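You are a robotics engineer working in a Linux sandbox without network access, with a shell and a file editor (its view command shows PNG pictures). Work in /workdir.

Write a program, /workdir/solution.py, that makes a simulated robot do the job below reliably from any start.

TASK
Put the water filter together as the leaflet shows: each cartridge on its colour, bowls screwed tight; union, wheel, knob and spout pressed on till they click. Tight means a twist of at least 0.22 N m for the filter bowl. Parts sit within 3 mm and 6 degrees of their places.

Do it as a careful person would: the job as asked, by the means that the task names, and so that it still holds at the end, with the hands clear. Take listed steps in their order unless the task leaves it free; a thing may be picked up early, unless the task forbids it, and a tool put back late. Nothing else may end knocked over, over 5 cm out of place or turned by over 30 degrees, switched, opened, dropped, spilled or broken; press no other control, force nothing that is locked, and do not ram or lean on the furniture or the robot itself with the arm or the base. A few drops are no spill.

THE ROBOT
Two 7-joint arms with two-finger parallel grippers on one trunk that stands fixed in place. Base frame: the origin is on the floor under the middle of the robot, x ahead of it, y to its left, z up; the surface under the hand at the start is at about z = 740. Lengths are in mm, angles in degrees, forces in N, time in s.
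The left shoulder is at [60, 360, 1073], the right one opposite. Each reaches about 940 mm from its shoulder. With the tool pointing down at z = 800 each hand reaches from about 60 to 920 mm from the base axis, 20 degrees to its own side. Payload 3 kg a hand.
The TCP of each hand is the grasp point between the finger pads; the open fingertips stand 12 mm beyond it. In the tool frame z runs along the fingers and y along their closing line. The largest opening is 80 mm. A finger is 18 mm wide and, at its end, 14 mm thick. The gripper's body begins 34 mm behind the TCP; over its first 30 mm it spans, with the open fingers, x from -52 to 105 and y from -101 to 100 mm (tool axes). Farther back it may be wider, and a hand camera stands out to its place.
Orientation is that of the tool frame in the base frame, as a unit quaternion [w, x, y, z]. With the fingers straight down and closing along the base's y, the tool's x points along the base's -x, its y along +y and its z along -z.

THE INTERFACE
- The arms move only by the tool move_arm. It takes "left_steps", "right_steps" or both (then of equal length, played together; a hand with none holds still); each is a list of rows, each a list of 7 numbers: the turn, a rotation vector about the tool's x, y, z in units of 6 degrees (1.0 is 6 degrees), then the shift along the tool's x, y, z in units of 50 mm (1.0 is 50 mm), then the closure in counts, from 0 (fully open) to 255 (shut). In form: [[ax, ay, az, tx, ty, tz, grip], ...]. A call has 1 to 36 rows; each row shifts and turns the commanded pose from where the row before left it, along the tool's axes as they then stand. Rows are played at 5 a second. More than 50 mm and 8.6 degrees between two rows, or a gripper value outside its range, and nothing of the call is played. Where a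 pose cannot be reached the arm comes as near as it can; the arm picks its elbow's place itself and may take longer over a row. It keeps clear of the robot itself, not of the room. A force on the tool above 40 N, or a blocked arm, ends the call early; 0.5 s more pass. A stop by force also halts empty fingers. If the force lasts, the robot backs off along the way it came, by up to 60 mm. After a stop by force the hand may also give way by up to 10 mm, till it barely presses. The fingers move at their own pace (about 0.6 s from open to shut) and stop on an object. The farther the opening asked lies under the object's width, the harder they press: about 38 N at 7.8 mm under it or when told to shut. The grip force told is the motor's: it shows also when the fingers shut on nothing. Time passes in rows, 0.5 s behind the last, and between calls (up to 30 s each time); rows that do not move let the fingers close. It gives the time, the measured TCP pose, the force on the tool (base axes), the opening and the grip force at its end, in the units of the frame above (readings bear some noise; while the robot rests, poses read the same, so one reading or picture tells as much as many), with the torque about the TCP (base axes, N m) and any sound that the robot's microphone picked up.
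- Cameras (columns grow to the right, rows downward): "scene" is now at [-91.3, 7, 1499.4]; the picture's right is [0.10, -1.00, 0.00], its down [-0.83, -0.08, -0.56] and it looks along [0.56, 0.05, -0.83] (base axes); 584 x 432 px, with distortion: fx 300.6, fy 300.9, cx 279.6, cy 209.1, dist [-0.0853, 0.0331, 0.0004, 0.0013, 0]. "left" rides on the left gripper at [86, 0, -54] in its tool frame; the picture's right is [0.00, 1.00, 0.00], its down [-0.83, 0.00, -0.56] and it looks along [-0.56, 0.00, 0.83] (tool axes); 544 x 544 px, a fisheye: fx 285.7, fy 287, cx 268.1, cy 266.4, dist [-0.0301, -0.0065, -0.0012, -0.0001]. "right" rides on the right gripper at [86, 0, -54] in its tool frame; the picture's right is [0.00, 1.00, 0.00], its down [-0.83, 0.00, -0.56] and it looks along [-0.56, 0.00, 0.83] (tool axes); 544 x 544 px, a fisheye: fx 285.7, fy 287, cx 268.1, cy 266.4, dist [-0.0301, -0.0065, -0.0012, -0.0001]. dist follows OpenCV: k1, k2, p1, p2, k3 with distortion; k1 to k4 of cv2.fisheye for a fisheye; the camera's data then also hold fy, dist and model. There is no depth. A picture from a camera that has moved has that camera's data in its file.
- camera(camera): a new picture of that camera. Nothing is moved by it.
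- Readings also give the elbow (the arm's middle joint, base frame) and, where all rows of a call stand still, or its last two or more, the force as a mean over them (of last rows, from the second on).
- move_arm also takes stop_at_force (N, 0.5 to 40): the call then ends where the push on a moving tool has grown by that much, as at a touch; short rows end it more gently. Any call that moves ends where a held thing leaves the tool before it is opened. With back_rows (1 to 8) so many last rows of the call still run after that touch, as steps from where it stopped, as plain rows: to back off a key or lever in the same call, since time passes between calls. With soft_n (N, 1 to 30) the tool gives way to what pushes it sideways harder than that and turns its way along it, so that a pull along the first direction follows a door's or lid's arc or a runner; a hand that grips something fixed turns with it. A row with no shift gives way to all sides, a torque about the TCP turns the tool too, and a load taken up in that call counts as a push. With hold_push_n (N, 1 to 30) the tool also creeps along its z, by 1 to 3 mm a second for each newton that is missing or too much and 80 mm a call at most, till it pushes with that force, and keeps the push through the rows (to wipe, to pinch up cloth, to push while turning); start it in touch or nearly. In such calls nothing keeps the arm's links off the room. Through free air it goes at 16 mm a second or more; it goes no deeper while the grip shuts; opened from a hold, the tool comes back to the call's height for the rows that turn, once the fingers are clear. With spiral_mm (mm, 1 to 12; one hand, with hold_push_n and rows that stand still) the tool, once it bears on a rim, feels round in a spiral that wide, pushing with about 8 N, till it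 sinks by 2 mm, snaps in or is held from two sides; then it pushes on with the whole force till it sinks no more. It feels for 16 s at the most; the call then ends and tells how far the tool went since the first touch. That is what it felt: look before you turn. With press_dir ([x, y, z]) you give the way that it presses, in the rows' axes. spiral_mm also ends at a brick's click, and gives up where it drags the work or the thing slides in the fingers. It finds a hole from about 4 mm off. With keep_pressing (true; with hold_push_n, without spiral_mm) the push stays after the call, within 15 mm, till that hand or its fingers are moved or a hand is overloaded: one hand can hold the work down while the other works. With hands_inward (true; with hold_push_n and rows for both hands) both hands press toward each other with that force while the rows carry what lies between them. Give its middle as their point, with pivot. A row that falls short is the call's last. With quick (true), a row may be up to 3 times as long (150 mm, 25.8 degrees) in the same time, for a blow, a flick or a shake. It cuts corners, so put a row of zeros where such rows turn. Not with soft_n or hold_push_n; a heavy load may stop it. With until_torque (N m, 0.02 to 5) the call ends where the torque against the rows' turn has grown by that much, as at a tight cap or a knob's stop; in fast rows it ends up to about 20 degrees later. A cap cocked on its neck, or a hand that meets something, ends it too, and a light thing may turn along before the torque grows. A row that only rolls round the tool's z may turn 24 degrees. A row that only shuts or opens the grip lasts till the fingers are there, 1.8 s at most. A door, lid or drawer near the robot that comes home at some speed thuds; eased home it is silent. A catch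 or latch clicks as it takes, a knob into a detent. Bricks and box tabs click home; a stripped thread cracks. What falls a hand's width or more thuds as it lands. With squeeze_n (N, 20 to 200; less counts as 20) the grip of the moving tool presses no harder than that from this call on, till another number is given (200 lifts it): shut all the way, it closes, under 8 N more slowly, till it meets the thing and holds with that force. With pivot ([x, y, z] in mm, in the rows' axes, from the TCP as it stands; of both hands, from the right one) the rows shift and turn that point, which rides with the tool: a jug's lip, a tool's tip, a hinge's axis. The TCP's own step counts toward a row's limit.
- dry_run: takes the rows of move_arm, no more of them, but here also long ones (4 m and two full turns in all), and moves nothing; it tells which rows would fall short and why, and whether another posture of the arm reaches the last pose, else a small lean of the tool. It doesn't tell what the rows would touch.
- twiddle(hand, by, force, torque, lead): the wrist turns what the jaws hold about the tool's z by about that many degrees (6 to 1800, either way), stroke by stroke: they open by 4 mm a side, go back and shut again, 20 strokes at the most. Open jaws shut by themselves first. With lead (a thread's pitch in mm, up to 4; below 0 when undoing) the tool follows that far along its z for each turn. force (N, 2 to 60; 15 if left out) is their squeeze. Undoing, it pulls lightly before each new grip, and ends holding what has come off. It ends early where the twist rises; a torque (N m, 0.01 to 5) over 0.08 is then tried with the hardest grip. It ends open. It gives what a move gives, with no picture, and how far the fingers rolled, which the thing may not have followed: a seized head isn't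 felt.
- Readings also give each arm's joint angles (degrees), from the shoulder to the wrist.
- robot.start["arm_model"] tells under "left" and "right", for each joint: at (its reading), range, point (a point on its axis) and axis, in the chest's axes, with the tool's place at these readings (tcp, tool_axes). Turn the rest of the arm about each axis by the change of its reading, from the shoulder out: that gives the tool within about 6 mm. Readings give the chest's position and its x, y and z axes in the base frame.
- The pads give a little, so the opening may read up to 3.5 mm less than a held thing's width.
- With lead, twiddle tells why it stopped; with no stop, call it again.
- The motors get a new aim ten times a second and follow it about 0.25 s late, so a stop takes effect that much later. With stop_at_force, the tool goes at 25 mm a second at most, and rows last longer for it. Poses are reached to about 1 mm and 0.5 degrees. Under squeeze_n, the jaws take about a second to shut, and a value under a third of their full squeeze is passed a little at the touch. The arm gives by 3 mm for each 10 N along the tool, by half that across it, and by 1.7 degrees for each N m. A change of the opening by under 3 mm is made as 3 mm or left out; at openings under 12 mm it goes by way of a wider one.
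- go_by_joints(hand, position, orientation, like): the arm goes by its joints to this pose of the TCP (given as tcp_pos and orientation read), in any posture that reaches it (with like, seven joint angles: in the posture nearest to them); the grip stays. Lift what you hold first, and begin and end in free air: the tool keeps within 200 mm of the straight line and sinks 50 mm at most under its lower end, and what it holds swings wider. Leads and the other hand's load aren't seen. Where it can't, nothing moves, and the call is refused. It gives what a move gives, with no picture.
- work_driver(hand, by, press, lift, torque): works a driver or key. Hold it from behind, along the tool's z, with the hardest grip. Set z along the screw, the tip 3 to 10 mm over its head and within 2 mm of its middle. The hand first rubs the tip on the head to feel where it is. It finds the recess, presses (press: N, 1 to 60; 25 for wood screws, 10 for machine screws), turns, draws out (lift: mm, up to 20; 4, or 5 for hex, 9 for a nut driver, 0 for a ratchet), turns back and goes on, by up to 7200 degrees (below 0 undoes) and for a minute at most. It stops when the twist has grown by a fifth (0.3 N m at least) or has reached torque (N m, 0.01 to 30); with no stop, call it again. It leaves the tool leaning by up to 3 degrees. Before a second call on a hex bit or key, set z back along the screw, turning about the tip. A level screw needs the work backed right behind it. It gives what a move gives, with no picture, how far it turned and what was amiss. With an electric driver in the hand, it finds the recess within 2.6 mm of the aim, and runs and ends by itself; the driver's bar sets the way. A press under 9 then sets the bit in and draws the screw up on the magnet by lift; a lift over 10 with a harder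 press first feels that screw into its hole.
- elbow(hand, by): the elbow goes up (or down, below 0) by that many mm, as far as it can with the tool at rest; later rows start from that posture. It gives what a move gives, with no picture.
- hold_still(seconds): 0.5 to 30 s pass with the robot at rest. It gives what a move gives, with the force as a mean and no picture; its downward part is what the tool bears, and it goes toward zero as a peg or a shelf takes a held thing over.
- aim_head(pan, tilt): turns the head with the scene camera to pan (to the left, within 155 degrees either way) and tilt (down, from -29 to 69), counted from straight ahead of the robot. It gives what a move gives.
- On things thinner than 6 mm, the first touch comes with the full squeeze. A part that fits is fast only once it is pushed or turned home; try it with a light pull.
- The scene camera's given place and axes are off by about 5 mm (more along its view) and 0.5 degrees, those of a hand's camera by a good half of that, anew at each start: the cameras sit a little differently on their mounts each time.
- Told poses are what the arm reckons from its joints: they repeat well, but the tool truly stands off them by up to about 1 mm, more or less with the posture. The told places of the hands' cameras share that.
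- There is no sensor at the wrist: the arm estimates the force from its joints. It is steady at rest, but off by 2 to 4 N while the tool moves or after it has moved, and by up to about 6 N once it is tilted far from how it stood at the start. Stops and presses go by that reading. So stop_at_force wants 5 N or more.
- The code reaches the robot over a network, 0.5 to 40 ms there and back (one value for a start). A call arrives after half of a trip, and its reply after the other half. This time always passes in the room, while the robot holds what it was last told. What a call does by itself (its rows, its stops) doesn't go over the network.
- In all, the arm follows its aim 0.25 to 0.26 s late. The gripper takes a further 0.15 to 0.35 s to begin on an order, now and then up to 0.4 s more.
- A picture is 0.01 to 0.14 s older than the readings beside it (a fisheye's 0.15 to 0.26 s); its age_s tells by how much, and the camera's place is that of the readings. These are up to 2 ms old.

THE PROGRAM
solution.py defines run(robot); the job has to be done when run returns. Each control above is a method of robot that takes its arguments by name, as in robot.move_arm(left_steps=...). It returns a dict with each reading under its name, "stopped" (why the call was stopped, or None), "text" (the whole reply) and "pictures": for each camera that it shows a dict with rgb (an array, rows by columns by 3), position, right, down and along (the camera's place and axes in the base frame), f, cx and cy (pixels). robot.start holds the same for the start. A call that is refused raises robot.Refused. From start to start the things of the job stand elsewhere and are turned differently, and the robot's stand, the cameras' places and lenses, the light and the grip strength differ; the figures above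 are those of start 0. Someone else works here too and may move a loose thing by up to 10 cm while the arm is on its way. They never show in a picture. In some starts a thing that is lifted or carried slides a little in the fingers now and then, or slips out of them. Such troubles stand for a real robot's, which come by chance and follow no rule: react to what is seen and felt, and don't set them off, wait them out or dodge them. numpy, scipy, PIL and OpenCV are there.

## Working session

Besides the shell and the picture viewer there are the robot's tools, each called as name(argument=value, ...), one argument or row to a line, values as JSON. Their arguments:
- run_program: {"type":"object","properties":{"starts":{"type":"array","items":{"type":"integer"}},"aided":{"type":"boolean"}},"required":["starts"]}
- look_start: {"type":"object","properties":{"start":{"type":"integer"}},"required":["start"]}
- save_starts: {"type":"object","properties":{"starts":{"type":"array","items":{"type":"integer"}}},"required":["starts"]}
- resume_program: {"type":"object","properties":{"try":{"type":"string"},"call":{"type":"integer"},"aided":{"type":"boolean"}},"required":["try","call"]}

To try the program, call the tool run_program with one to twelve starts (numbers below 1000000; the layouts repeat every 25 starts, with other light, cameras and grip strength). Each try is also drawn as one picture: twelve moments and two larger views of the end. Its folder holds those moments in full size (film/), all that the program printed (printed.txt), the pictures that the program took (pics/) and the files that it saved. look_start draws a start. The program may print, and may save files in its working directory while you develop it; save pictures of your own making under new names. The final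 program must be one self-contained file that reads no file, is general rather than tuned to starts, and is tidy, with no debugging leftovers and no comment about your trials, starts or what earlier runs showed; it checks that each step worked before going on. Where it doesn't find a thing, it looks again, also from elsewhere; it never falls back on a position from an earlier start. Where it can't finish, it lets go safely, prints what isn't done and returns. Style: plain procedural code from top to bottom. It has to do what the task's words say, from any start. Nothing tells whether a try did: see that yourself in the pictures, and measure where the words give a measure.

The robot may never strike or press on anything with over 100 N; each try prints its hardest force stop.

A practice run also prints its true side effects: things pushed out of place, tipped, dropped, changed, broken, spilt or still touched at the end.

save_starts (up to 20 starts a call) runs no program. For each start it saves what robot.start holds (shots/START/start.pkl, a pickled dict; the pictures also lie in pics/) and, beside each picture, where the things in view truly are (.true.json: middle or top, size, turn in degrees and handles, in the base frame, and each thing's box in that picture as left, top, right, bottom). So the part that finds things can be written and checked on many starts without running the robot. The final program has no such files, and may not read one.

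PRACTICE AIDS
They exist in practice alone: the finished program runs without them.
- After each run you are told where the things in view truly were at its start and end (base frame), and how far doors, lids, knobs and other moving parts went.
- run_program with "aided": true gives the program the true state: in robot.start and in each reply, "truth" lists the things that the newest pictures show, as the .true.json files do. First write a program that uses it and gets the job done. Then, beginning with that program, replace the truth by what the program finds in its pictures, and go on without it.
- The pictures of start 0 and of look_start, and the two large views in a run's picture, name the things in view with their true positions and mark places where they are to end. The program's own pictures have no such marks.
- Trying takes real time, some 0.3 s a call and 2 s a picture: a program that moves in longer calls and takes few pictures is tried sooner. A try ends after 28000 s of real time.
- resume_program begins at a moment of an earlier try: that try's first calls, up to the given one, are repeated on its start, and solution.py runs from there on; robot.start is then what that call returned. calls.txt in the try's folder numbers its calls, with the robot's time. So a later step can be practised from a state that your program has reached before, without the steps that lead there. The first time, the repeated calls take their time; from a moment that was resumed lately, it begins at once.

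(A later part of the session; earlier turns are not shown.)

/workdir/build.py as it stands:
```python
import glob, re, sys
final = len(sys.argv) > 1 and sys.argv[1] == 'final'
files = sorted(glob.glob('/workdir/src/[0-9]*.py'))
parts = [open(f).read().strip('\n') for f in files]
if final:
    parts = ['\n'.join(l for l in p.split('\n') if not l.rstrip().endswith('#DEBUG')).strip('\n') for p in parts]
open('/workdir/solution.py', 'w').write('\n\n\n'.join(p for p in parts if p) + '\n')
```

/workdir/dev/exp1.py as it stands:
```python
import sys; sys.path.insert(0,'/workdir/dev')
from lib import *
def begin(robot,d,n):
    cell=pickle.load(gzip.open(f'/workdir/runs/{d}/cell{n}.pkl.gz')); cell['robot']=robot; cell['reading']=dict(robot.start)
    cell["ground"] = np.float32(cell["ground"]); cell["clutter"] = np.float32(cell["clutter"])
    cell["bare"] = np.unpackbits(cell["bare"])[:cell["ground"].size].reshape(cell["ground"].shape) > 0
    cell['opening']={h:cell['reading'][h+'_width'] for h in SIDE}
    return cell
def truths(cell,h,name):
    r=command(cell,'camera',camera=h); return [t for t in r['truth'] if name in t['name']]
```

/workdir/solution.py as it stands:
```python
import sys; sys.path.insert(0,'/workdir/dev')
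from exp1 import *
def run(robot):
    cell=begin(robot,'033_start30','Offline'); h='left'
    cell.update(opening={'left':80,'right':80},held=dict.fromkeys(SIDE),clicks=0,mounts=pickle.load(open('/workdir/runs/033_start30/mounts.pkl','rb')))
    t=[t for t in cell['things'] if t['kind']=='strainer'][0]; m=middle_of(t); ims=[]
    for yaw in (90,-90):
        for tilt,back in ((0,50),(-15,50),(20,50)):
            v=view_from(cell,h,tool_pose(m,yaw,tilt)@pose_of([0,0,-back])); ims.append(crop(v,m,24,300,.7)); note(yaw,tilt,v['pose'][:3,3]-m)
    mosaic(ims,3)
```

```bash
cd /workdir && cat src/50_arm.py src/55_room.py src/60_look.py
```

```text
# ---------------------------------------------------------------------------
# The arms: what they reach, and plain moves.
# ---------------------------------------------------------------------------

SIDE = {"left": 1, "right": -1}
EASY_ROLL = -45.0


def tool_pose(place, yaw=0.0, tilt=0.0):
    """Fingers down, the camera behind them as seen along the yaw; a positive tilt points them back under it."""
    return pose_of(place, turn(Z * yaw) @ turn(Y * tilt) @ DOWN)


def lean_and_yaw(rotation):
    lean = turn_onto(-Z, rotation[:, 2])
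    return turn_vector(lean), heading(lean.T @ rotation[:, 1]) - 90


def arm_chain(model, angles):
    """Joint axes, joint points and the tool's axes and place, for many sets of joint angles at once."""
    rotation, origin = np.tile(np.eye(3), (len(angles), 1, 1)), np.tile(model["chest"], (len(angles), 1))
    axes, points = [], []
    for axis, point, change in zip(model["axis"], model["point"], (angles - model["at"]).T):
        axes.append(rotation @ axis)
        points.append(origin + rotation @ point)
        rotation = turn(axes[-1] * change[:, None]) @ rotation
        origin = points[-1] - rotation @ point
    return np.stack(axes, 1), np.stack(points, 1), rotation @ model["tool_axes"].T, origin + rotation @ model["tcp"]


def postures(model, poses):
    """For each tool pose: joint angles with the elbow up, their strain (infinite out of reach) and the joints' places."""
    poses, side = np.asarray(poses), model["side"]
    offset = poses[:, :3, 3] - 200 * poses[:, :3, 2] - model["shoulder"]
    bearing = heading(offset.T)
    yaw = heading((poses[:, :2, 1] - poses[:, :2, 2] * (poses[:, 2, 1] / (poses[:, 2, 2] - 1))[:, None]).T) - 90
    angles = np.tile([0.0, 20, 0, 110, 0, 50, 0], (len(poses), 1))
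    angles[:, 0], angles[:, 6] = -side * bearing, EASY_ROLL + wrap(side * (yaw - bearing) - EASY_ROLL)
    low, high = model["range"].T
    for _ in range(30):
        axes, points, rotation, place = arm_chain(model, angles)
        error = np.hstack([(poses[:, :3, 3] - place) / 6, turn_vector(poses[:, :3, :3] @ rotation.transpose(0, 2, 1))])
        jacobian = np.dstack([np.cross(axes, place[:, None] - points) * np.radians(1 / 6), axes]).transpose(0, 2, 1)
        ease = 0.5 * (np.maximum(low + 15 - angles, 0) - np.maximum(angles - high + 15, 0)) - angles * [0, 0, 0.2, 0, 0, 0, 0]
        wanted = error - np.einsum("nij,nj->ni", jacobian, ease)
        solved = np.linalg.solve(jacobian @ jacobian.transpose(0, 2, 1) + 1e-4 * np.eye(6), wanted[..., None])[..., 0]
        step = ease + np.einsum("nij,ni->nj", jacobian, solved)
        angles = np.clip(angles + step / np.maximum(1, np.abs(step).max(1, keepdims=True) / 15), low + 2, high - 2)
    room = np.minimum(angles - low, high - angles)
    strain = (np.maximum(1 - room / [30, 25, 30, 25, 50, 35, 55], 0) ** 2).sum(1) * 4 + (angles[:, 2] / 45) ** 2
    return angles, np.where(np.abs(error).max(1) < 0.3, strain, np.inf), points


def command(cell, name, **arguments):
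    reply = getattr(cell["robot"], name)(**arguments)
    cell["reading"].update(reply)
    cell["clicks"] += "snap" in str(reply.get("heard"))
    DEBUG["calls"] = DEBUG.get("calls", 0) + 1  #DEBUG
    if reply.get("heard") or (reply["stopped"] and "changed by as much" not in reply["stopped"]): note("   !", name, reply.get("heard"), reply["stopped"])  #DEBUG
    return reply


def tool_of(cell, hand):
    w, x, y, z = cell["reading"][hand + "_orientation"]
    return pose_of(cell["reading"][hand + "_tcp_pos"], Rotation.from_quat([x, y, z, w]).as_matrix())


def line(start, end, pace=40.0):
    """The poses of a straight move, at most `pace` mm apart."""
    twist, shift = turn_vector(end[:3, :3] @ start[:3, :3].T), end[:3, 3] - start[:3, 3]
    count = int(max(np.linalg.norm(shift) / pace, np.linalg.norm(twist) / 8)) + 1
    return [pose_of(start[:3, 3] + shift * share, turn(twist * share) @ start[:3, :3]) for share in np.arange(1, count + 1) / count]


def sweep(model, start, roll, end):
    """The poses of a move round the shoulder; the wrist turns from its roll the way that keeps it off its stops."""
    ends = []
    for pose in (start, end):
        offset = pose[:3, 3] - model["shoulder"]
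        lean, yaw = lean_and_yaw(pose[:3, :3])
        ends.append(np.array([np.hypot(*offset[:2]), heading(offset), offset[2], yaw, *lean]))
    change = ends[1] - ends[0]
    unwound = model["side"] * (postures(model, [end])[0][0, 6] - roll) + change[1]
    change[3] = unwound + wrap(change[3] - unwound)
    length = np.linalg.norm([change[0], np.radians(change[1]) * max(ends[0][0], ends[1][0]), change[2]])
    count = int(max(length / 42, (abs(change[3]) + np.linalg.norm(change[4:])) / 8)) + 1
    return [pose_of(model["shoulder"] + turn(Z * bearing) @ [radius, 0, height], turn(lean) @ turn(Z * yaw) @ DOWN)
            for radius, bearing, height, yaw, *lean in ends[0] + np.outer(np.arange(1, count + 1) / count, change)]


def in_reach(cell, hand, path):
    """The path, with the tool leaning back toward the shoulder wherever it would not reach otherwise."""
    model, load, leans, eased = cell["arms"][hand], cell["held"][hand], (0, 1.5, 3, 5, 8, 12, 17), []
    for pose in path:
        if np.linalg.norm(apply(pose, [0, 0, -200]) - model["shoulder"]) > 770:
            pivot = (pose @ load["grasp"] if load else pose)[:3, 3]
            axis = unit(np.cross(pose[:3, 3] - model["shoulder"], Z))
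            options = [nudged(pose, np.r_[0, 0, 0, lean * axis], pivot) for lean in leans]
            pose = options[np.isfinite(postures(model, options)[1]).argmax()]
        eased += line(eased[-1] if eased else tool_of(cell, hand), pose, 48)
    return eased


def rows_along(cell, hand, path):
    closure = float(np.clip(255 * (1 - cell["opening"][hand] / 80), 0, 255))
    steps = [inverse(a) @ b for a, b in zip([tool_of(cell, hand), *path], path)]
    return [[*(turn_vector(step[:3, :3]) / 6).tolist(), *(step[:3, 3] / 50).tolist(), closure] for step in steps]


def follow(cell, hand, path, rest=0, **options):
    """Plays a path of tool poses, and rests at its end for some rows; gives the last reply."""
    path = list(path) + [path[-1]] * rest
    calls = -(-len(path) // 36)
    for part in np.array_split(np.array(path), calls):
        reply = command(cell, "move_arm", **{hand + "_steps": rows_along(cell, hand, list(part))}, **options)
        if reply["stopped"]:
            break
    return reply


def arm_models(start):
    models = {}
    for hand, side in SIDE.items():
        model = {key: np.array(value, float) for key, value in start["arm_model"][hand].items()}
        chest = np.array(start["chest position"], float)
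        models[hand] = {**model, "side": side, "chest": chest, "shoulder": chest + model["point"][0]}
    return models


# ---------------------------------------------------------------------------
# The room as a map of heights, and moves that keep above it.
# ---------------------------------------------------------------------------

MARGINS = PITCH * np.arange(9)
HEADROOM = 20.0
PARKING = {"left": tool_pose([320, 680, 1130], 10), "right": tool_pose([380, -560, 1130], -10)}


def height_map(things):
    heights = np.zeros(FLOOR_PLAN.shape[:2], np.float32)
    for shape, pose in bodies(things):
        points = apply(pose, shape["skin"][:, :3])
        np.maximum.at(heights, cells_of(points), points[:, 2])
    return cv2.morphologyEx(heights, cv2.MORPH_CLOSE, np.ones((5, 5), np.uint8))


def relief_of(cell, apart=()):
    """The heights of the room without some things, once for each margin kept round what stands on the ground."""
    levels = [np.maximum(height_map(thing for thing in cell["things"] if not among(thing, apart)), cell["clutter"])]
    for k in range(1, len(MARGINS)):
        levels.append(cv2.dilate(levels[-1], cv2.getStructuringElement((cv2.MORPH_RECT, cv2.MORPH_CROSS)[k % 2], (3, 3))) + PITCH / 2)
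    return np.maximum(np.array(levels), cell["ground"])


def swept_boxes(shut, opened):
    """The hand's boxes, with the fingers all through their way between two openings."""
    return [(np.minimum(a[0], b[0]), np.maximum(a[1], b[1]), a[2]) for a, b in zip(hand_boxes(shut), hand_boxes(opened))]


@functools.cache
def hand_skin(shut, opened):
    """Points on the fingers, and points on the rest of the hand."""
    boxes = swept_boxes(shut, opened)
    return [make_shape([], part)["skin"][:, :3] for part in (boxes[:6], boxes[6:])]


def clearances(relief, poses, points, sunk):
    """For each tool pose, sunk a little, the margin that these points of the hand keep; below 0 where they meet the room."""
    found = []
    for pose in poses:
        placed = apply(pose, points) - sunk * Z
        rows, columns = cells_of(placed)
        near = relief[-1][rows, columns] > placed[:, 2]
        found.append((relief[:, rows[near], columns[near]] <= placed[near, 2]).all(1).sum())
    return PITCH * (np.array(found) - 1)


def at_least(pose, height):
    return shifted(pose, Z * max(0, height - pose[2, 3]))


def safe_height(cell, hand, poses):
    """The height of the TCP at which the hand and its load pass over everything at these poses."""
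    load = cell["held"][hand]
    points = hand_skin(cell["opening"][hand], max(cell["opening"][hand], round(cell["reading"][hand + "_width"])))
    points = np.vstack(points + ([apply(load["grasp"], SHAPES[load["kind"]]["skin"][:, :3])] if load else []))
    heights = relief_of(cell)[-1]
    placed = [apply(pose, points) for pose in poses]
    return HEADROOM + max(pose[2, 3] + (heights[cells_of(own)] - own[:, 2]).max() for pose, own in zip(poses, placed))


def travel(cell, hand, goal, rest=0):
    """Up as far as needed, across, and straight down to the goal; the other hand makes room first."""
    other = "left" if hand == "right" else "right"
    if goal is not PARKING[hand] and np.linalg.norm(tool_of(cell, other)[:3, 3] - PARKING[other][:3, 3]) > 30:
        travel(cell, other, PARKING[other])
    if abs(cell["reading"][hand + "_joint angles"][2]) > 30:
        command(cell, "elbow", hand=hand, by=150)
    for extra in (0, 70):
        model, start, roll = cell["arms"][hand], tool_of(cell, hand), cell["reading"][hand + "_joint angles"][6]
        height = safe_height(cell, hand, [start, *sweep(model, start, roll, goal)]) + extra
        up, over = at_least(start, height), at_least(goal, height)
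        path = line(start, up) + sweep(model, up, roll, over) + line(over, shifted(goal, Z * extra))
        if "force" not in str(follow(cell, hand, in_reach(cell, hand, path), rest)["stopped"]):
            break
        cell["unsure"] = True


# ---------------------------------------------------------------------------
# Looking round the table.
# ---------------------------------------------------------------------------

CAMERA = (86, 0, -54)
UNCALIBRATED = np.eye(4)


def take_view(cell, hand):
    picture = command(cell, "camera", camera=hand)["pictures"][hand]
    view = make_view(picture, tool_of(cell, hand), cell["reading"][hand + "_width"])
    view["hand"], view["pose"] = hand, view["told"] @ cell["mounts"][hand]
    add_paints(view)
    return view


def view_from(cell, hand, pose):
    """A picture from this tool pose, or from as far above it as the room demands."""
    travel(cell, hand, at_least(pose, safe_height(cell, hand, [pose])), rest=4)
    return take_view(cell, hand)


def place_base(cell, pose):
    """Takes note of where the base stands, with all that is fitted to it."""
    for thing in cell["things"]:
        if "seat" in thing:
            thing["pose"] = pose @ thing["seat"]


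def calibrate_hand(cell, hand):
    base = cell["base"]["pose"]
    bearing = heading(base[:3, 3] - cell["arms"][hand]["shoulder"])
    views = [view_from(cell, hand, tool_pose([*base[:2, 3], TABLE + 168], bearing + SIDE[hand] * roll, tilt))
             for roll, tilt in ((60, 0), (-10, 0), (-45, 25), (-45, -25), (-80, 0), (-150, 0))]
    cell["mounts"][hand], pose = calibrate(views, base)
    place_base(cell, pose_of(pose[:3, 3], turn(Z * heading(pose[:3, 0]))))


def area_of(corners):
    hull = cv2.convexHull(np.column_stack(cells_of(corners)[::-1]).astype(np.int32))
    return cv2.fillConvexPoly(np.zeros(FLOOR_PLAN.shape[:2], np.uint8), hull, 1) > 0


def find_parts(cell, views, table, earlier):
    """Finds the trays and the loose parts, which are likeliest near them or near their last places, and maps the rest."""
    wood, mat = ground_paints(views, cell["things"], table)
    trays, on_table, on_tray = find_trays(mat), area_of(table), np.zeros(wood.shape, bool)
    for tray in trays:
        on_tray |= area_of(apply(tray, grid([-1, 1], [-1, 1], [0]).reshape(-1, 3) * [*TRAY, 0] / 2))
    likely = np.clip(1.6 - distance_to(on_tray | (height_map([cell["base"], *earlier]) > 0)) / 200, 0.5, 1) * (distance_to(~on_table) > 12)
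    likely[distance_to(height_map([cell["base"]]) > 0) > 700] = 0
    wanted = [step["kind"] for step in STEPS[len(cell["fitted"]):]]
    stands = [{"kind": "spout", "pose": tray @ pose_of(rotation=turn(Z * yaw)) @ SPOUT_STAND} for tray in trays for yaw in (0, 180)]
    for kind in ("bowl", "orange", "union", "cream", "black", "seal", "wheel", "knob", "disc", "spout", "strainer"):
        if kind == "spout":
            cell["things"] += find_fixtures(views, cell["things"], trays)
        if kind in wanted:
            hints = [middle_of(thing)[:2] for thing in earlier + stands if thing["kind"] == kind]
            refuted = height_map(thing for thing in cell["refuted"] if thing["kind"] == kind) > 0
            doubt = np.where(ndimage.binary_dilation(refuted, iterations=10), 0.65, 1)
            cell["things"] += search(kind, views, cell["things"], table, likely * doubt, wanted.count(kind), hints)
    off_tray = distance_to(on_tray)
    for thing in cell["things"]:
        foot, top = off_tray[cells_of(middle_of(thing) + np.outer([-40, 40], thing["pose"][:3, 2]))]
        point_along(thing, Z + thing["pose"][:3, 2] * (top - foot) * (tilt_of(thing["pose"]) > 60) * (tilt_of(thing["pose"]) < 120))
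    known = distance_to(on_tray | (height_map(cell["things"]) > 0)) < 25
    strange = ndimage.binary_opening(on_table & ~known & (ndimage.uniform_filter(wood, 3) < 0.2), iterations=5)
    cell.update(ground=np.float32(np.where(on_tray, TRAY_TOP, TABLE)), clutter=np.float32(strange * (TABLE + 65)),
                bare=on_table & ~on_tray & ~strange)


def survey(cell):
    """Looks over the whole table and finds the base, the leaflet and the parts that aren't fitted yet."""
    earlier = [thing for thing in cell["things"] if thing["kind"] in GRIPS and "seat" not in thing]
    cell.update(things=[], clutter=np.float32(0), ground=np.float32(TABLE + 270))
    aside = RANDOM.uniform(-25, 25, 2) * min(cell["surveys"], 1)
    cell["surveys"] += 1
    views = [view_from(cell, hand, tool_pose([x + aside[0], SIDE[hand] * y + aside[1], TABLE + 320], 0, tilt))
             for hand in ("right", "left") for x, y, tilt in ((430, 440, 25), (690, 440, 12), (690, 110, 12), (440, 110, 25))]
    table = find_table(views)
    middle = area_of(table) & (np.abs(FLOOR_PLAN[..., 1]) < 400)
    for base in search("base", views, cell["fitted"], table, middle):
        cell["base"].update(base)
        cell["things"] = [cell["base"], *cell["fitted"]]
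        place_base(cell, base["pose"])
        cell["things"] += search("leaflet", views, cell["things"], table, middle & (FLOOR_PLAN[..., 0] > base["pose"][0, 3]))
    if not any(thing["kind"] == "leaflet" for thing in cell["things"]):
        return False
    cell["ground"], y = np.float32(TABLE + 130), cell["base"]["pose"][1, 3]
    for hand in ("left", "right"):
        if cell["mounts"][hand] is UNCALIBRATED:
            calibrate_hand(cell, hand)
        stops = np.linspace(max(330, table[:, 0].min() + 40), table[:, 0].min() + 350, 3) + aside[0]
        views += [view_from(cell, hand, tool_pose([ahead, y + SIDE[hand] * out, TABLE + 190], 0, np.interp(ahead, [400, 750], [25, 5])))
                  for out, order in ((210, -1), (360, 1), (510, -1)) for ahead in stops[::order]]
    for view in views:
        view["pose"] = view["told"] @ cell["mounts"][view["hand"]]
    find_parts(cell, views, find_table(views), earlier)
    note("surveyed call", DEBUG.get("calls"), cell["reading"]["time_s"], round(time.time() - DEBUG["t0"])); keep(cell, f"S{cell['surveys']}")  #DEBUG
    return True


def close_poses(cell, hand, thing):
    """Two tool poses from which the hand's camera sees a thing well, from different sides."""
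    shape, middle = SHAPES[thing["kind"]], middle_of(thing)
    ways = np.array(list(itertools.product(range(0, 360, 30), (0, 20), (0, 40, 90, 140))))
    poses = np.array([tool_pose(middle, yaw, tilt) @ pose_of([0, 0, -45 - 0.7 * shape["radius"] - back]) for yaw, tilt, back in ways])
    room = clearances(relief_of(cell), poses, np.vstack(hand_skin(80, 80)), HEADROOM)
    costs = np.where(room < MARGINS[-2], np.inf, postures(cell["arms"][hand], poses)[1] + ways[:, 2] / 30 + ways[:, 1] / 40)
    points, others = skin_sample(thing), bodies(other for other in cell["things"] if other is not thing)
    for k in np.flatnonzero(costs < costs.min() + 8):
        eye = apply(poses[k], CAMERA)
        costs[k] += 8 * np.mean(cast_all(others, eye, unit(points - eye))[0] < np.linalg.norm(points - eye, axis=1) - 3)
    first = costs.argmin()
    second = (costs + ((np.abs(wrap(ways[:, 0] - ways[first, 0])) - 100) / 30) ** 2).argmin()
    return poses[[first, second]]


def inspect(cell, hand, thing):
    """Takes a close look at a thing and corrects its pose; gives the pictures, or none where it isn't there."""
    cell["opening"][hand] = 80
    views = [view_from(cell, hand, pose) for pose in close_poses(cell, hand, thing)]
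    others = [other for other in cell["things"] if other is not thing]
    masks = [view["clear"] for view in views]
    found = max(settle(thing, views, others), identify(thing["kind"], views, masks, others, middle_of(thing), 2.5), key=merit)
    note("inspect", hand, thing["kind"], check(cell, found))  #DEBUG
    snap(views, [found], "inspect")  #DEBUG
    if found["rating"] < DOUBTFUL:
        cell["refuted"].append(thing)
        return []
    point_along(found, thing["pose"][:3, 2])
    thing.update(found)
    return views
```

```bash
cd /workdir && cat src/70_plan.py src/80_handle.py
```

```text
# ---------------------------------------------------------------------------
# Planning: which hand takes a part how, and by which stops it gets to its seat.
# ---------------------------------------------------------------------------

SPINS = np.arange(0, 360, 15)
GAP = 14.0
STOP_COST = 5.0
TIGHTNESS = ((6, 2.5, 1, 0.3), (np.inf, 10, 5, 3, 2, 1.2, 0.7, 0.3))
LAID = {"disc": 37, "bowl": 90, "strainer": 90, "spout": 90, **{paint: 90 for paint in CARTRIDGES}}

# Ways to hold a part: the TCP's place in it (x counts toward the hand), the width there, leans from its axis, and a cost.
GRIPS = {
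    "seal": [((0, 27.2, 14.8), 3.9, [0], 0)],
    **{paint: [((0, 0, 76), 37, range(0, 76, 15), 0), ((5, 0, 55), 37, [90], 0), ((5, 0, 75), 37, [90], 1)] for paint in CARTRIDGES},
    "disc": [((0, 0, 21), 41.8, range(0, 61, 10), 0), ((0, 0, 26), 41.8, (0, 10, 20), 2), ((3, 0, 24), 41.8, (30, 40), 2)],
    "bowl": [((0, 0, 116.5), 34.4, [0], 0), ((0, 0, 92), 57, (30, 40, 50), 0), ((4, 0, 94), 57, (60, 70, 80, 90), 0),
             ((0, 0, 115), 34.4, (40, 50, 60), 4), ((5, 0, 111), 34.4, (75, 90), 5), ((5, 0, 57), 57, [90], 10)],
    "strainer": [((0, 0, 36), 13.4, (0, 10, 20), 0), ((9.5, 0, 31), 13.4, (35, 45, 55), 0), ((7, 0, 22), 13.4, [90], 0)],
    "union": [((0, 0, 30), 33.8, range(0, 61, 10), 0), ((0, 0, 34), 33.8, (0, 10, 20), 3), ((4, 0, 32), 33.8, (30, 45), 3)],
    "wheel": [((0, 0, 19), 31.8, (0, 10, 20), 0), ((1.5, 0, 17), 31.8, (35, 45, 55), 0)],
    "knob": [((0, 0, 25), 25.2, (0, 10, 20), 0), ((4.5, 0, 22), 25.2, (35, 45, 55), 0)],
    "spout": [((0, 0, 106), 9.8, (0, 10, 20), 0), ((9.5, 0, 62), 9.8, (35, 45, 55), 0)],
}

# Ways to press a part home with the fingertips, in the same form.
PRESSES = {
    "seal": [((0, 0, 17), 51.5, [0], 0)],
    **{kind: [((0, 0, top + 12), 0, (0, 10, 20), 0)] for kind, top in (("strainer", 32.8), ("union", 31.5), ("wheel", 17), ("knob", 23.5))},
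}


def grips_of(entries):
    """Tool poses in a part's frame, by way of holding and by spin round its axis; each way's width, lean and cost."""
    ways = np.array([(*point, width, sign * lean, cost) for point, width, leans, cost in entries
                     for lean in leans for sign in ((1, -1) if lean else (1,))], float)
    spins = np.array([pose_of(rotation=turn(Z * spin)) for spin in SPINS])
    return np.array([spins @ tool_pose(way[:3] * [np.sign(way[4]), 1, 1], 0, way[4]) for way in ways]), *ways[:, 3:].T


@functools.cache
def self_fouls(kind):
    """Which grips would meet the part elsewhere than with the pads."""
    grips, widths, _, _ = grips_of(GRIPS[kind])
    fouls = np.zeros(grips.shape[:2], bool)
    for way, spin in np.ndindex(fouls.shape):
        points = apply(inverse(grips[way, spin]), SHAPES[kind]["skin"][:, :3])
        boxes = swept_boxes(widths[way] + 1.5, widths[way] + GAP)
        fouls[way, spin] = any(((points > low) & (points < high)).all(1).any() for low, high, _ in boxes)
    return fouls


def tool_costs(cell, tools, costs, widths, relief, gap):
    """For each hand, these costs of a table of tool poses plus those of leaning, tight room and strain on the arm."""
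    lean, slope = angle_between(tools[..., :3, 2], -Z), np.abs(angle_between(tools[..., :3, 1], Z) - 90)
    costs = costs + np.where((lean < 62) & (slope < 26), (lean / 30) ** 2 + (slope / 10) ** 2, np.inf)
    for row, poses, width in zip(costs, tools, widths):
        for points, sunk, penalties in zip(hand_skin(width, width + gap), (1, 5), TIGHTNESS):
            tried = np.isfinite(row)
            room = clearances(relief, poses[tried], points, sunk)
            row[tried] += np.array([np.inf, *penalties, 0, 0, 0, 0, 0])[(room / PITCH + 1).astype(int)]
    totals = {hand: costs.copy() for hand in SIDE}
    for (hand, total), height in itertools.product(totals.items(), (0, 45)):
        tried = np.isfinite(total) & (np.linalg.norm(tools[..., :2, 3] - cell["arms"][hand]["shoulder"][:2], axis=-1) < 1000)
        total += np.where(tried, np.maximum(-SIDE[hand] * tools[..., 1, 3] - 100, 0) / 200, np.inf)
        if tried.any():
            total[tried] += postures(cell["arms"][hand], [shifted(tool, Z * height) for tool in tools[tried]])[1] / 2
    return totals


def station(cell, kind, pose, relief, seat=False):
    """A pose of a part, with the cost of each grip on it there for each hand."""
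    if kind not in KEYED and tilt_of(pose) > 1:
        across = unit(np.cross(Z, pose[:3, 2]))
        pose = pose_of(pose[:3, 3], np.column_stack([np.cross(across, pose[:3, 2]), across, pose[:3, 2]]))
    grips, widths, leans, extras = grips_of(GRIPS[kind])
    costs = extras[:, None] / 2 + (np.where(self_fouls(kind), np.inf, 0) if kind in KEYED else 0 * SPINS)
    if seat:
        costs += np.where((leans != 0) & (kind == "bowl"), np.inf, (leans / 20) ** 2)[:, None]
    tools = shifted(pose, Z * seat * ENTRIES[kind][1]) @ grips
    return {"pose": pose, **tool_costs(cell, tools, costs, widths, relief, 8 if seat else GAP)}


def cost_of(move):
    return move["cost"]


def best_move(kind, starts, ends):
    """The cheapest way to take a part from one of some stations to one of others with a single grip."""
    grips, widths, _, _ = grips_of(GRIPS[kind])
    best = {"cost": np.inf}
    for start, end, hand in itertools.product(starts, ends, SIDE):
        costs = start[hand] + (end[hand] if kind in KEYED else end[hand].min(1, keepdims=True)) + end["onward"]
        way, spin = np.unravel_index(costs.argmin(), costs.shape)
        if costs[way, spin] < best["cost"]:
            twist = 0 if kind in KEYED else SPINS[end[hand][way].argmin()] - SPINS[spin]
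            best = {"cost": costs[way, spin], "hand": hand, "thing": start.get("thing"), "grip": grips[way, spin], "width": widths[way],
                    "from": start["pose"], "to": end["pose"] @ pose_of(rotation=turn(Z * twist)), "seats": not end["onward"]}
    return best


def stops_for(cell, kind, tilt, ends):
    """Stations on the bare table where a part may be put down with this tilt, roomy and near its way between two ends."""
    shape, relief, stops = SHAPES[kind], relief_of(cell), []
    room = distance_to(~cell["bare"] | (relief[0] > TABLE))
    places, room = FLOOR_PLAN[::8, ::8].reshape(-1, 3), room[::8, ::8].ravel()
    way = sum(np.linalg.norm(places - end, axis=1) for end in ends)
    costs = np.where(room > shape["radius"] * (1 if tilt else 0.5) + 20, way / 5 - np.minimum(room, 110), np.inf)
    for _ in range(6):
        spot = costs.argmin()
        for yaw in range(0, 360, 45 if tilt or kind in KEYED else 360) if np.isfinite(costs[spot]) else ():
            rotation = turn(Z * yaw) @ turn(Y * tilt)
            offset = [*(rotation @ shape["middle"])[:2], (shape["skin"][:, :3] @ rotation[2]).min()]
            stop = station(cell, kind, pose_of(places[spot] - offset, rotation), relief)
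            stops.append({**stop, "onward": STOP_COST + way[spot] / 300 + max(0, 80 - room[spot]) / 30})
        costs[np.linalg.norm(places - places[spot], axis=1) < 110] = np.inf
    return stops


def starts_of(cell, thing, apart=()):
    """The stations that a thing is at. Its own way up, a hand that has seen it closely and untried grips are preferred."""
    under = [other for other in cell["things"] if other["kind"] == "pedestal" and thing["kind"] == "seal"
             and np.linalg.norm(middle_of(other) - middle_of(thing)) < 15]
    relief, poses = relief_of(cell, [thing, *under, *apart]), [thing["pose"]]
    if thing["kind"] in REVERSIBLE:
        poses.append(reversed_pose(thing))
    sunk = max(0, TABLE - apply(thing["pose"], SHAPES[thing["kind"]]["skin"][:, :3])[:, 2].min())
    starts = [{**station(cell, thing["kind"], shifted(pose, Z * sunk), relief), "thing": thing} for pose in poses]
    for start, hand in itertools.product(starts, SIDE):
        start[hand] += 2 * (thing.get("seen by") != hand) + 25 * (start is not starts[0])
        for missed in cell["missed"]:
            gaps = np.abs(start["pose"] @ grips_of(GRIPS[thing["kind"]])[0] - missed)
            start[hand] += 10 * (gaps < [0.3, 0.3, 0.3, 15]).all((2, 3))
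    return starts


def plan_move(cell, things, seat):
    """The first move on the cheapest way of one of these parts to its seat, by stops on the table where that helps."""
    kind, starts = things[0]["kind"], [start for thing in things for start in starts_of(cell, thing)]
    goals = [{**station(cell, kind, seat, relief_of(cell), seat=True), "onward": 0}]
    for level, tilt in enumerate([0] * (kind != "spout") + ([LAID[kind]] if kind in LAID else [])):
        if best_move(kind, starts, goals)["cost"] < (3 * level + 2) * STOP_COST:
            break
        stops = stops_for(cell, kind, tilt, (seat[:3, 3], np.mean([middle_of(thing) for thing in things], 0)))
        risk = 2 * STOP_COST * (kind in ("disc", "strainer", "seal") and not tilt)
        goals += [{**stop, "onward": stop["onward"] + risk + best_move(kind, [stop], goals)["cost"]} for stop in stops]
    return best_move(kind, starts, goals)
# ---------------------------------------------------------------------------
# Taking a part, keeping track of it in the fingers, and putting it down.
# ---------------------------------------------------------------------------

def way_out(tool):
    """Upward, but square to the fingers' closing line."""
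    return unit(Z - tool[2, 1] * tool[:3, 1])


def set_jaws(cell, hand, width):
    cell["opening"][hand] = min(width, 80)
    return follow(cell, hand, [tool_of(cell, hand)], rest=1)


def feel_to(cell, hand, goal, force, pace=2.5):
    """A straight move that ends early at a touch."""
    return follow(cell, hand, in_reach(cell, hand, line(tool_of(cell, hand), goal, pace)), stop_at_force=force)


def back_off(cell, hand, distance=30, rest=0):
    tool = tool_of(cell, hand)
    return follow(cell, hand, in_reach(cell, hand, line(tool, shifted(tool, distance * way_out(tool)), 8)), rest)


def holds(cell, hand):
    load = cell["held"][hand]
    return load is not None and abs(cell["reading"][hand + "_width"] - load["width"]) < min(4.5, 0.55 * load["width"])


def load_pose(cell, hand):
    return tool_of(cell, hand) @ cell["held"][hand]["grasp"]


def pick_up(cell, move, views):
    """Looks at the part once more from right above, takes it and lifts it; tells whether the hand holds it."""
    hand, thing, width = move["hand"], move["thing"], move["width"]
    kind, grip = thing["kind"], move["from"] @ move["grip"]
    cell["opening"][hand] = min(80, width + GAP)
    view = view_from(cell, hand, grip)
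    found = settle(thing, [*views, view], cell["things"], 0.4)
    correction = found["pose"] @ inverse(thing["pose"])
    painted = paint_match(SHAPES[kind], found["pose"], [view], bodies(other for other in cell["things"] if other is not thing))
    note(" pregrasp", check(cell, found), "moved", middle_of(found) - middle_of(thing), "paint", round(painted, 2), round(found["painted"], 2))  #DEBUG
    snap([view], [found], "pregrasp")  #DEBUG
    if painted < 0.4 * found["painted"]:
        return False
    thing.update(found)
    grip = correction @ grip
    above = shifted(grip, 20 * way_out(grip))
    path = line(tool_of(cell, hand), above, 5) + line(above, shifted(grip, -5 * Z * (kind == "seal")), 2.5)
    follow(cell, hand, path, stop_at_force=5 if kind == "seal" else 8)
    short = tool_of(cell, hand)[2, 3] - grip[2, 3]
    note(" down", tool_of(cell, hand)[:3, 3] - grip[:3, 3], cell["reading"]["stopped"] and cell["reading"]["stopped"][:60])  #DEBUG
    if short < -1.4:
        back_off(cell, hand, -short)
    if short < 3:
        set_jaws(cell, hand, 0)
        grasp = inverse(move["grip"])
        landing = (inverse(tool_of(cell, hand)) @ grip)[:3, 3] * [1, 0, kind != "seal"]
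        cell["held"][hand] = {"kind": kind, "grasp": shifted(grasp, landing), "width": width}
    note(" shut", cell["reading"][hand + "_width"], cell["reading"][hand + "_grasp_force"], "of", width)  #DEBUG
    if not holds(cell, hand):
        cell["held"][hand] = None
        cell["missed"].append(grip)
        set_jaws(cell, hand, width + GAP)
        back_off(cell, hand)
        return False
    cell["things"] = [other for other in cell["things"] if other is not thing]
    back_off(cell, hand)
    return True


def measure_load(cell, hand, view):
    """Finds how the part lies in the fingers now; tells whether it is still there."""
    if not holds(cell, hand):
        return False
    load, tool, others = cell["held"][hand], tool_of(cell, hand), bodies(cell["things"])
    kind, shape, pose = load["kind"], SHAPES[load["kind"]], load_pose(cell, hand)
    level = np.column_stack([np.cross(tool[:3, 1], way_out(tool)), tool[:3, 1], way_out(tool)])
    spin = freedoms(tilt=(0, 0, 2 * (kind in KEYED)), axes=pose[:3, :3]).reshape(-1, 6)
    kept = fit_pose(shape, pose, [view], np.vstack([freedoms((0.6, 0.4, 0), (0.4, 1, 0), level), spin]), others)
    slid = max((fit_pose(shape, nudged(pose, np.r_[-drop * Z, swing * level[:, 1]], tool[:3, 3]), [view],
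                         np.vstack([freedoms((2, 0.5, 2), (0.7, 4, 0), level), 2 * spin]), others)
                for drop, swing in ((0, 0), (5, 0), (0, 12), (0, -12))), key=lambda fit: fit[1])
    for fit in (kept, slid): note("  load", (fit[0] - pose)[:3, 3] @ level, turn_vector(fit[0][:3, :3] @ pose[:3, :3].T) @ level, round(fit[1], 2))  #DEBUG
    drift = np.linalg.norm(apply(slid[0], shape["middle"]) - apply(kept[0], shape["middle"]))
    if drift > 1.5 and slid[1] > kept[1] + 0.07:
        load["grasp"] = inverse(tool) @ slid[0]
    elif kind != "seal":
        load["grasp"] = inverse(tool) @ kept[0]
    note("  load is", check(cell, {"kind": kind, "pose": load_pose(cell, hand)}), "w", cell["reading"][hand + "_width"])  #DEBUG
    return True


def carry_over(cell, hand, pose):
    """Takes the load to a safe height over this pose; gives a picture from there, or None if the part is lost."""
    view = view_from(cell, hand, pose @ inverse(cell["held"][hand]["grasp"]))
    return view if measure_load(cell, hand, view) else None


def let_go(cell, hand, gap=GAP):
    """Opens the fingers and draws them away; gives the part as it was left."""
    load = cell["held"][hand]
    thing = {"kind": load["kind"], "pose": load_pose(cell, hand)}
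    set_jaws(cell, hand, load["width"] + gap)
    cell["held"][hand] = None
    back_off(cell, hand)
    return thing


def put_down(cell, hand, poses):
    """Sets the load down at the first of these poses where nothing is in its way."""
    for pose in poses:
        if carry_over(cell, hand, pose) is None:
            return
        goal = pose @ inverse(cell["held"][hand]["grasp"])
        if not feel_to(cell, hand, shifted(goal, 8 * Z), 8, 5)["stopped"]:
            feel_to(cell, hand, shifted(goal, -8 * Z), 6, 2)
        note(" put down", load_pose(cell, hand)[:3, 3] - pose[:3, 3], cell["reading"][hand + "_width"])  #DEBUG
        if load_pose(cell, hand)[2, 3] < pose[2, 3] + 6:
            break
    cell["things"].append(let_go(cell, hand))
```

```bash
cd /workdir && cat src/85_fit.py src/90_job.py
```

```text
# ---------------------------------------------------------------------------
# Fitting a part to the base.
# ---------------------------------------------------------------------------

CLICKING = ("union", "wheel", "knob", "spout")
TIGHT = 0.3


def seat_of(cell, step):
    return cell["base"]["pose"] @ step["seat"]


def measure_base(cell, hand, view):
    """Corrects the base's pose by a picture; tells whether the picture shows it there."""
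    load = cell["held"][hand]
    others = bodies(cell["things"][1:]) + ([(SHAPES[load["kind"]], load_pose(cell, hand))] if load else [])
    fits = [fit_pose(SHAPES["base"], cell["base"]["pose"], [view], scale * freedoms((1, 1, 0.5), (0, 0, 0.4)), others) for scale in (1, 3)]
    pose, matched = max(fits, key=lambda fit: fit[1])
    note("  base", (pose - cell["base"]["pose"])[:3, 3], round(wrap(heading(pose[:3, 0]) - heading(cell["base"]["pose"][:3, 0])), 2), [round(float(f[1]), 2) for f in fits])  #DEBUG
    if matched > DOUBTFUL:
        place_base(cell, pose)
    return matched > DOUBTFUL


def measure_seat(cell, step, views):
    """Where a part has to go: a disc follows the top of its cartridge, which has some play."""
    seat = seat_of(cell, step)
    if step["kind"] == "disc":
        host = min(cell["fitted"][3:6], key=lambda thing: np.linalg.norm(middle_of(thing) - seat[:3, 3]))
        others = bodies(other for other in cell["things"] if other is not host)
        pose, matched = fit_pose(SHAPES[host["kind"]], host["pose"], views, freedoms((0.7, 0.7, 0), (0.5, 0.5, 0)), others)
        offset = (apply(pose, [0, 0, 85]) - seat[:3, 3]) * [1, 1, 0]
        note("  host", offset, round(matched, 2))  #DEBUG
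        if matched > DOUBTFUL and np.linalg.norm(offset) < 4:
            seat = shifted(seat, offset)
    return seat


def height_over(cell, hand, seat):
    return load_pose(cell, hand)[2, 3] - seat[2, 3]


def downward(cell, hand):
    return (tool_of(cell, hand)[:3, :3].T @ -Z).tolist()


def insert(cell, hand, step, spin):
    """Brings the load over its seat and lowers it in, feeling round for it where it misses; gives the seat or None."""
    kind, (entry, release) = step["kind"], ENTRIES[step["kind"]]
    above = carry_over(cell, hand, seat_of(cell, step) @ spin)
    if above is None or not measure_base(cell, hand, above):
        return None
    for attempt in range(4):
        seat = measure_seat(cell, step, [above]) @ spin
        goal = seat @ inverse(cell["held"][hand]["grasp"])
        over = shifted(goal, Z * max(entry + 7, tool_of(cell, hand)[2, 3] - goal[2, 3] - 10))
        path = line(tool_of(cell, hand), over, 5) + line(over, shifted(goal, Z * (entry + 7)), 5)
        blocked = follow(cell, hand, in_reach(cell, hand, path), rest=4, stop_at_force=8)["stopped"]
        if blocked:
            note(" blocked", height_over(cell, hand, seat), blocked[:70])  #DEBUG
            back_off(cell, hand, 12, rest=4)
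        view = take_view(cell, hand)
        if not (measure_load(cell, hand, view) and measure_base(cell, hand, view)):
            return None
        snap([above, view], [{"kind": kind, "pose": load_pose(cell, hand)}, cell["base"]], "hover")  #DEBUG
        if blocked:
            continue
        seat = measure_seat(cell, step, [view]) @ spin
        goal = seat @ inverse(cell["held"][hand]["grasp"])
        over = shifted(goal, Z * (entry + 4))
        path = line(tool_of(cell, hand), over, 2) + line(over, shifted(goal, Z * (15 if kind == "seal" else -4)), 1.5 if kind == "seal" else 2)
        cell["clicks"] = 0
        follow(cell, hand, path, stop_at_force=5 if kind == "seal" else 8)
        note(" insert", load_pose(cell, hand)[:3, 3] - seat[:3, 3], cell["reading"][hand + "_wrist_force"], cell["clicks"])  #DEBUG
        if release < height_over(cell, hand, seat) < entry - 3:
            feel_to(cell, hand, shifted(goal, -8 * Z), 18)
            note(" harder", load_pose(cell, hand)[:3, 3] - seat[:3, 3])  #DEBUG
        elif release < height_over(cell, hand, seat) and attempt > 0:
            follow(cell, hand, [tool_of(cell, hand)], rest=4, hold_push_n=10, spiral_mm=4, press_dir=downward(cell, hand))
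            note(" spiral", load_pose(cell, hand)[:3, 3] - seat[:3, 3], cell["reading"]["stopped"])  #DEBUG
        if not holds(cell, hand):
            return None
        if height_over(cell, hand, seat) <= release:
            return seat
        back_off(cell, hand, max(4, entry + 7 - height_over(cell, hand, seat)))
    return None


def pressing_pose(cell, hand, kind, pose, along=None):
    """The tool pose in which the fingertips bear on a part, if need be with their closing line along a direction."""
    grips, widths, leans, _ = grips_of(PRESSES[kind])
    tools = pose @ grips
    costs = (leans[:, None] / 10) ** 2 + np.abs(tools[..., :3, :3] - tool_of(cell, hand)[:3, :3]).max((2, 3))
    if along is not None:
        costs += 12 * (1 - (tools[..., :3, 1] @ unit(along)) ** 2)
    costs = tool_costs(cell, tools, costs, widths, relief_of(cell), 0)[hand]
    return tools.reshape(-1, 4, 4)[costs.argmin()] if np.isfinite(costs.min()) else None


def hover(cell, hand, tool, height):
    """Takes the empty hand from a safe height to a little above a tool pose; tells whether it got there."""
    travel(cell, hand, at_least(tool, max(safe_height(cell, hand, [tool]), tool[2, 3] + height)))
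    return not feel_to(cell, hand, shifted(tool, Z * height), 8, 5)["stopped"]


def press(cell, hand, kind, seat, force):
    """Presses a part home with the tips of the shut fingers; gives how far above its seat they left it."""
    tool = pressing_pose(cell, hand, kind, seat)
    if tool is None:
        return np.inf
    set_jaws(cell, hand, 0)
    if hover(cell, hand, tool, ENTRIES[kind][1] + 6):
        feel_to(cell, hand, shifted(tool, -12 * Z), force, 1.5)
    height = tool_of(cell, hand)[2, 3] - tool[2, 3]
    note(" press", tool_of(cell, hand)[:3, 3] - tool[:3, 3], cell["reading"][hand + "_wrist_force"], cell["clicks"])  #DEBUG
    back_off(cell, hand, 35)
    return height


def work_seal_down(cell, hand, seat, along):
    """Pushes a seal down its neck with a fingertip on either side, circling a little; gives how high it is left."""
    tool = pressing_pose(cell, hand, "seal", seat, along)
    if tool is None:
        return np.inf
    set_jaws(cell, hand, PRESSES["seal"][0][1])
    hover(cell, hand, tool, 21)
    for push in (20, 28, 30):
        middle = shifted(tool, Z * (tool_of(cell, hand)[2, 3] - tool[2, 3]))
        circle = [shifted(middle, turn(Z * angle) @ [1.2, 0, 0]) for angle in range(0, 720, 60)]
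        follow(cell, hand, [*circle, middle], hold_push_n=push)
        height = tool_of(cell, hand)[2, 3] - tool[2, 3]
        note(" work", tool_of(cell, hand)[:3, 3] - tool[:3, 3], cell["reading"][hand + "_wrist_force"])  #DEBUG
        if height < 1:
            break
    back_off(cell, hand, 35)
    return height


def look_at_fit(cell, hand, step, heights=(0,), scale=0.4):
    """The part as a picture from above shows it, looked for at these heights over its seat."""
    set_jaws(cell, hand, max(cell["opening"][hand], 60))
    view = view_from(cell, hand, tool_of(cell, hand))
    measure_base(cell, hand, view)
    guesses = [{"kind": step["kind"], "pose": shifted(seat_of(cell, step), Z * height)} for height in heights]
    found = max((settle(guess, [view], cell["things"], scale) for guess in guesses), key=lambda thing: thing["rating"])
    note(" seen", (found["pose"] - seat_of(cell, step))[:3, 3], check(cell, found), misfit_of(cell, step, found)[1])  #DEBUG
    snap([view], [found], "fit")  #DEBUG
    return found


def misfit_of(cell, step, thing):
    """How far a thing is from a step's seat, in mm and in degrees."""
    seat, pose = seat_of(cell, step), thing["pose"]
    angle = np.linalg.norm(turn_vector(pose[:3, :3] @ seat[:3, :3].T)) if step["kind"] in KEYED else tilt_of(pose)
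    return np.linalg.norm(middle_of(thing) - apply(seat, SHAPES[step["kind"]]["middle"])), angle


def sits(cell, step, thing):
    distance, angle = misfit_of(cell, step, thing)
    return thing["rating"] > DOUBTFUL and distance < 2.9 and angle < 5


def centre_seal(cell, hand, seat, offset):
    """Nudges a seal that rides on its neck's rim to the middle, with a finger on either side."""
    tool = pressing_pose(cell, hand, "seal", seat, offset)
    if tool is not None:
        set_jaws(cell, hand, 70)
        if hover(cell, hand, tool, 12):
            set_jaws(cell, hand, 57.5)
            set_jaws(cell, hand, 64)
        back_off(cell, hand)


def home_seal(cell, hand, step):
    """Works a seal down to the foot of its neck; gives it as last seen, and whether the fingertips felt it home."""
    along = None
    for _ in range(4):
        home = work_seal_down(cell, hand, seat_of(cell, step), along) < 2
        found = look_at_fit(cell, hand, step, (0, 5, 10, 16), 0.6)
        if found["rating"] < DOUBTFUL or (home and sits(cell, step, found)):
            break
        offset = (found["pose"] - seat_of(cell, step))[:3, 3]
        along = (found["pose"][:3, 2] if tilt_of(found["pose"]) > 3 else offset) * [1, 1, 0]
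        if offset[2] > 8:
            centre_seal(cell, hand, seat_of(cell, step), along)
    return found, home


def screw_tight(cell, hand, seat):
    """Turns the bowl till its twist has twice risen to the torque asked for; a bowl that binds early is undone again."""
    stops = 0
    for _ in range(5):
        reply = command(cell, "twiddle", hand=hand, by=90 if stops else 900, force=30, torque=TIGHT, lead=3)
        note(" twiddle", height_over(cell, hand, seat), reply.get("fingers rolled"), reply.get("strokes"), reply[hand + "_wrist_torque"])  #DEBUG
        stops += "rose to the torque" in str(reply["stopped"])
        if stops == 2:
            break
    if stops == 2 and height_over(cell, hand, seat) > 2.5:
        command(cell, "twiddle", hand=hand, by=-720, force=40, torque=2 * TIGHT, lead=-3)
        return False
    return stops == 2


def fit(cell, hand, step, spin):
    """Fits the load; tells whether it is home and fast. The hand keeps a part that didn't go in."""
    kind = step["kind"]
    seat = insert(cell, hand, step, spin)
    if seat is None:
        return False
    if kind in CLICKING and not cell["clicks"]:
        feel_to(cell, hand, shifted(tool_of(cell, hand), -Z * (28 if kind == "spout" else 16)), 27, 1.5)
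        note(" push", load_pose(cell, hand)[:3, 3] - seat[:3, 3], cell["reading"][hand + "_wrist_force"], cell["clicks"])  #DEBUG
    height = height_over(cell, hand, seat)
    fast = screw_tight(cell, hand, seat) if kind == "bowl" else True
    let_go(cell, hand, GAP if kind == "bowl" else 7)
    if kind == "strainer" and height > 2:
        fast = press(cell, hand, kind, seat_of(cell, step), 10) < 2.5
    for _ in range(2):
        if kind in CLICKING and kind in PRESSES and not cell["clicks"]:
            press(cell, hand, kind, seat_of(cell, step), 32)
    found, fast = home_seal(cell, hand, step) if kind == "seal" else (look_at_fit(cell, hand, step), fast)
    found["fast"] = fast and (cell["clicks"] > 0 or kind not in CLICKING)
    if found["fast"] and sits(cell, step, found):
        return True
    cell["things"].append(found)
    return False
# ---------------------------------------------------------------------------
# The job.
# ---------------------------------------------------------------------------

TRIES = 10


def advance(cell, step):
    """Makes one move toward a step; tells whether the step is done. What surprises it calls for a new survey."""
    if cell["unsure"] and not survey(cell):
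        return False
    cell["unsure"], seat = False, seat_of(cell, step)
    parts = [thing for thing in cell["things"] if thing["kind"] == step["kind"] and "seat" not in thing]
    if not parts:
        cell["unsure"] = True
        return False
    thing = min(parts, key=lambda part: np.linalg.norm(middle_of(part) - seat[:3, 3]))
    move = plan_move(cell, [thing] if "fast" in thing else parts, seat)
    thing = move.get("thing", thing)
    hand = thing["seen by"] = move.get("hand", "left" if middle_of(thing)[1] > 0 else "right")
    views = inspect(cell, hand, thing)
    if not views:
        cell["unsure"] = True
        return False
    if thing.pop("fast", False) and sits(cell, step, thing):
        cell["things"] = [other for other in cell["things"] if other is not thing]
        return True
    move = plan_move(cell, [thing], seat)
    if np.isfinite(move["cost"]): note(step["name"], move["hand"], "cost", move["cost"], "lean", angle_between(move["grip"][:3, 2], -Z), "seat" if move["seats"] else move["to"][:3, 3], "t", cell["reading"]["time_s"], round(time.time() - DEBUG["t0"]))  #DEBUG
    if not np.isfinite(move["cost"]):
        note("no plan")  #DEBUG
        cell["unsure"] = True
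    if move.get("hand") != hand or not pick_up(cell, move, views):
        return False
    if move["seats"] and fit(cell, hand, step, inverse(seat) @ move["to"]):
        return True
    if holds(cell, hand):
        cell["unsure"] |= move["seats"]
        put_down(cell, hand, [move["from"]] if move["seats"] else [move["to"], move["from"]])
    cell["unsure"] |= cell["held"][hand] is not None
    cell["held"][hand] = None
    return False


def run(robot):
    if "arm_model" not in robot.start: robot.start["arm_model"] = pickle.load(open("/workdir/shots/1/start.pkl", "rb"))["arm_model"]  #DEBUG
    cell = {"robot": robot, "reading": dict(robot.start), "arms": arm_models(robot.start), "opening": dict.fromkeys(SIDE, 80),
            "held": dict.fromkeys(SIDE), "mounts": dict.fromkeys(SIDE, UNCALIBRATED), "base": {"seat": np.eye(4)}, "fitted": [],
            "things": [], "refuted": [], "missed": [], "surveys": 0, "unsure": True, "clicks": 0}
    restore(cell); DEBUG["cell"] = cell; DEBUG["truth0"] = list(robot.start.get("truth", []))  #DEBUG
    if os.path.exists("/workdir/stop.txt"): return print(survey(cell))  #DEBUG
    for step in STEPS:
        if [s["name"] for s in STEPS].index(step["name"]) < len(cell["fitted"]): continue  #DEBUG
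        note("==", step["name"], "call", DEBUG.get("calls")); keep(cell)  #DEBUG
        if not any(advance(cell, step) for _ in range(TRIES)):
            break
        cell["fitted"].append({"kind": step["kind"], "seat": step["seat"], "pose": seat_of(cell, step)})
        cell["things"].append(cell["fitted"][-1])
    for hand in SIDE:
        travel(cell, hand, PARKING[hand])
    undone = [step["name"] for step in STEPS[len(cell["fitted"]):]]
    print("Not done: " + ", ".join(undone) if undone else "The filter is assembled.")
    note("END", undone, cell["reading"]["time_s"], round(time.time() - DEBUG["t0"]))  #DEBUG
```

```bash
cd /workdir && rm -f stop.txt resume.txt && python build.py && python -c "import ast;ast.parse(open('solution.py').read())" && wc solution.py && free -m && ps aux --sort=-rss | head -5 && df -h /workdir | tail -1 && du -sh runs && cat dev/lg.sh
```

```text
 1750 11910 94729 solution.py
               total        used        free      shared  buff/cache   available
Mem:            3987         308        3771          13          63        3678
Swap:              0           0           0
USER       PID %CPU %MEM    VSZ   RSS TTY      STAT START   TIME COMMAND
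root         1  0.1  0.3  66148 13824 ?        S<Ll 01:43   1:18 /process_api --firecracker-init --addr 0.0.0.0:2024 --max-ws-buffer-size 32768 --block-local-connections --log-vsock-port 5002 --control-vsock-port 5001 --listen-vsock-port 2024 --tcp-readiness-only --auth-required
agent    30901  0.0  0.1   7112  4220 ?        R    13:14   0:00 ps aux --sort=-rss
agent      446  0.0  0.0   6000  3484 ?        Ss   01:43   0:00 bash /dev/fd/3
/dev/vda        252G  2.3G   79G   3% /
787M	runs
# compact log: lg.sh dir from to [all]
if [ -n "$4" ]; then sed -n "$2,$3p" /workdir/runs/$1/log.txt; else sed -n "$2,$3p" /workdir/runs/$1/log.txt | grep -v -E '^  (load|base)'; fi | sed 's/np.float64//g; s/stopped in row [0-9]* ([a-z]* hand): //; s/  */ /g' | cut -c1-150
```

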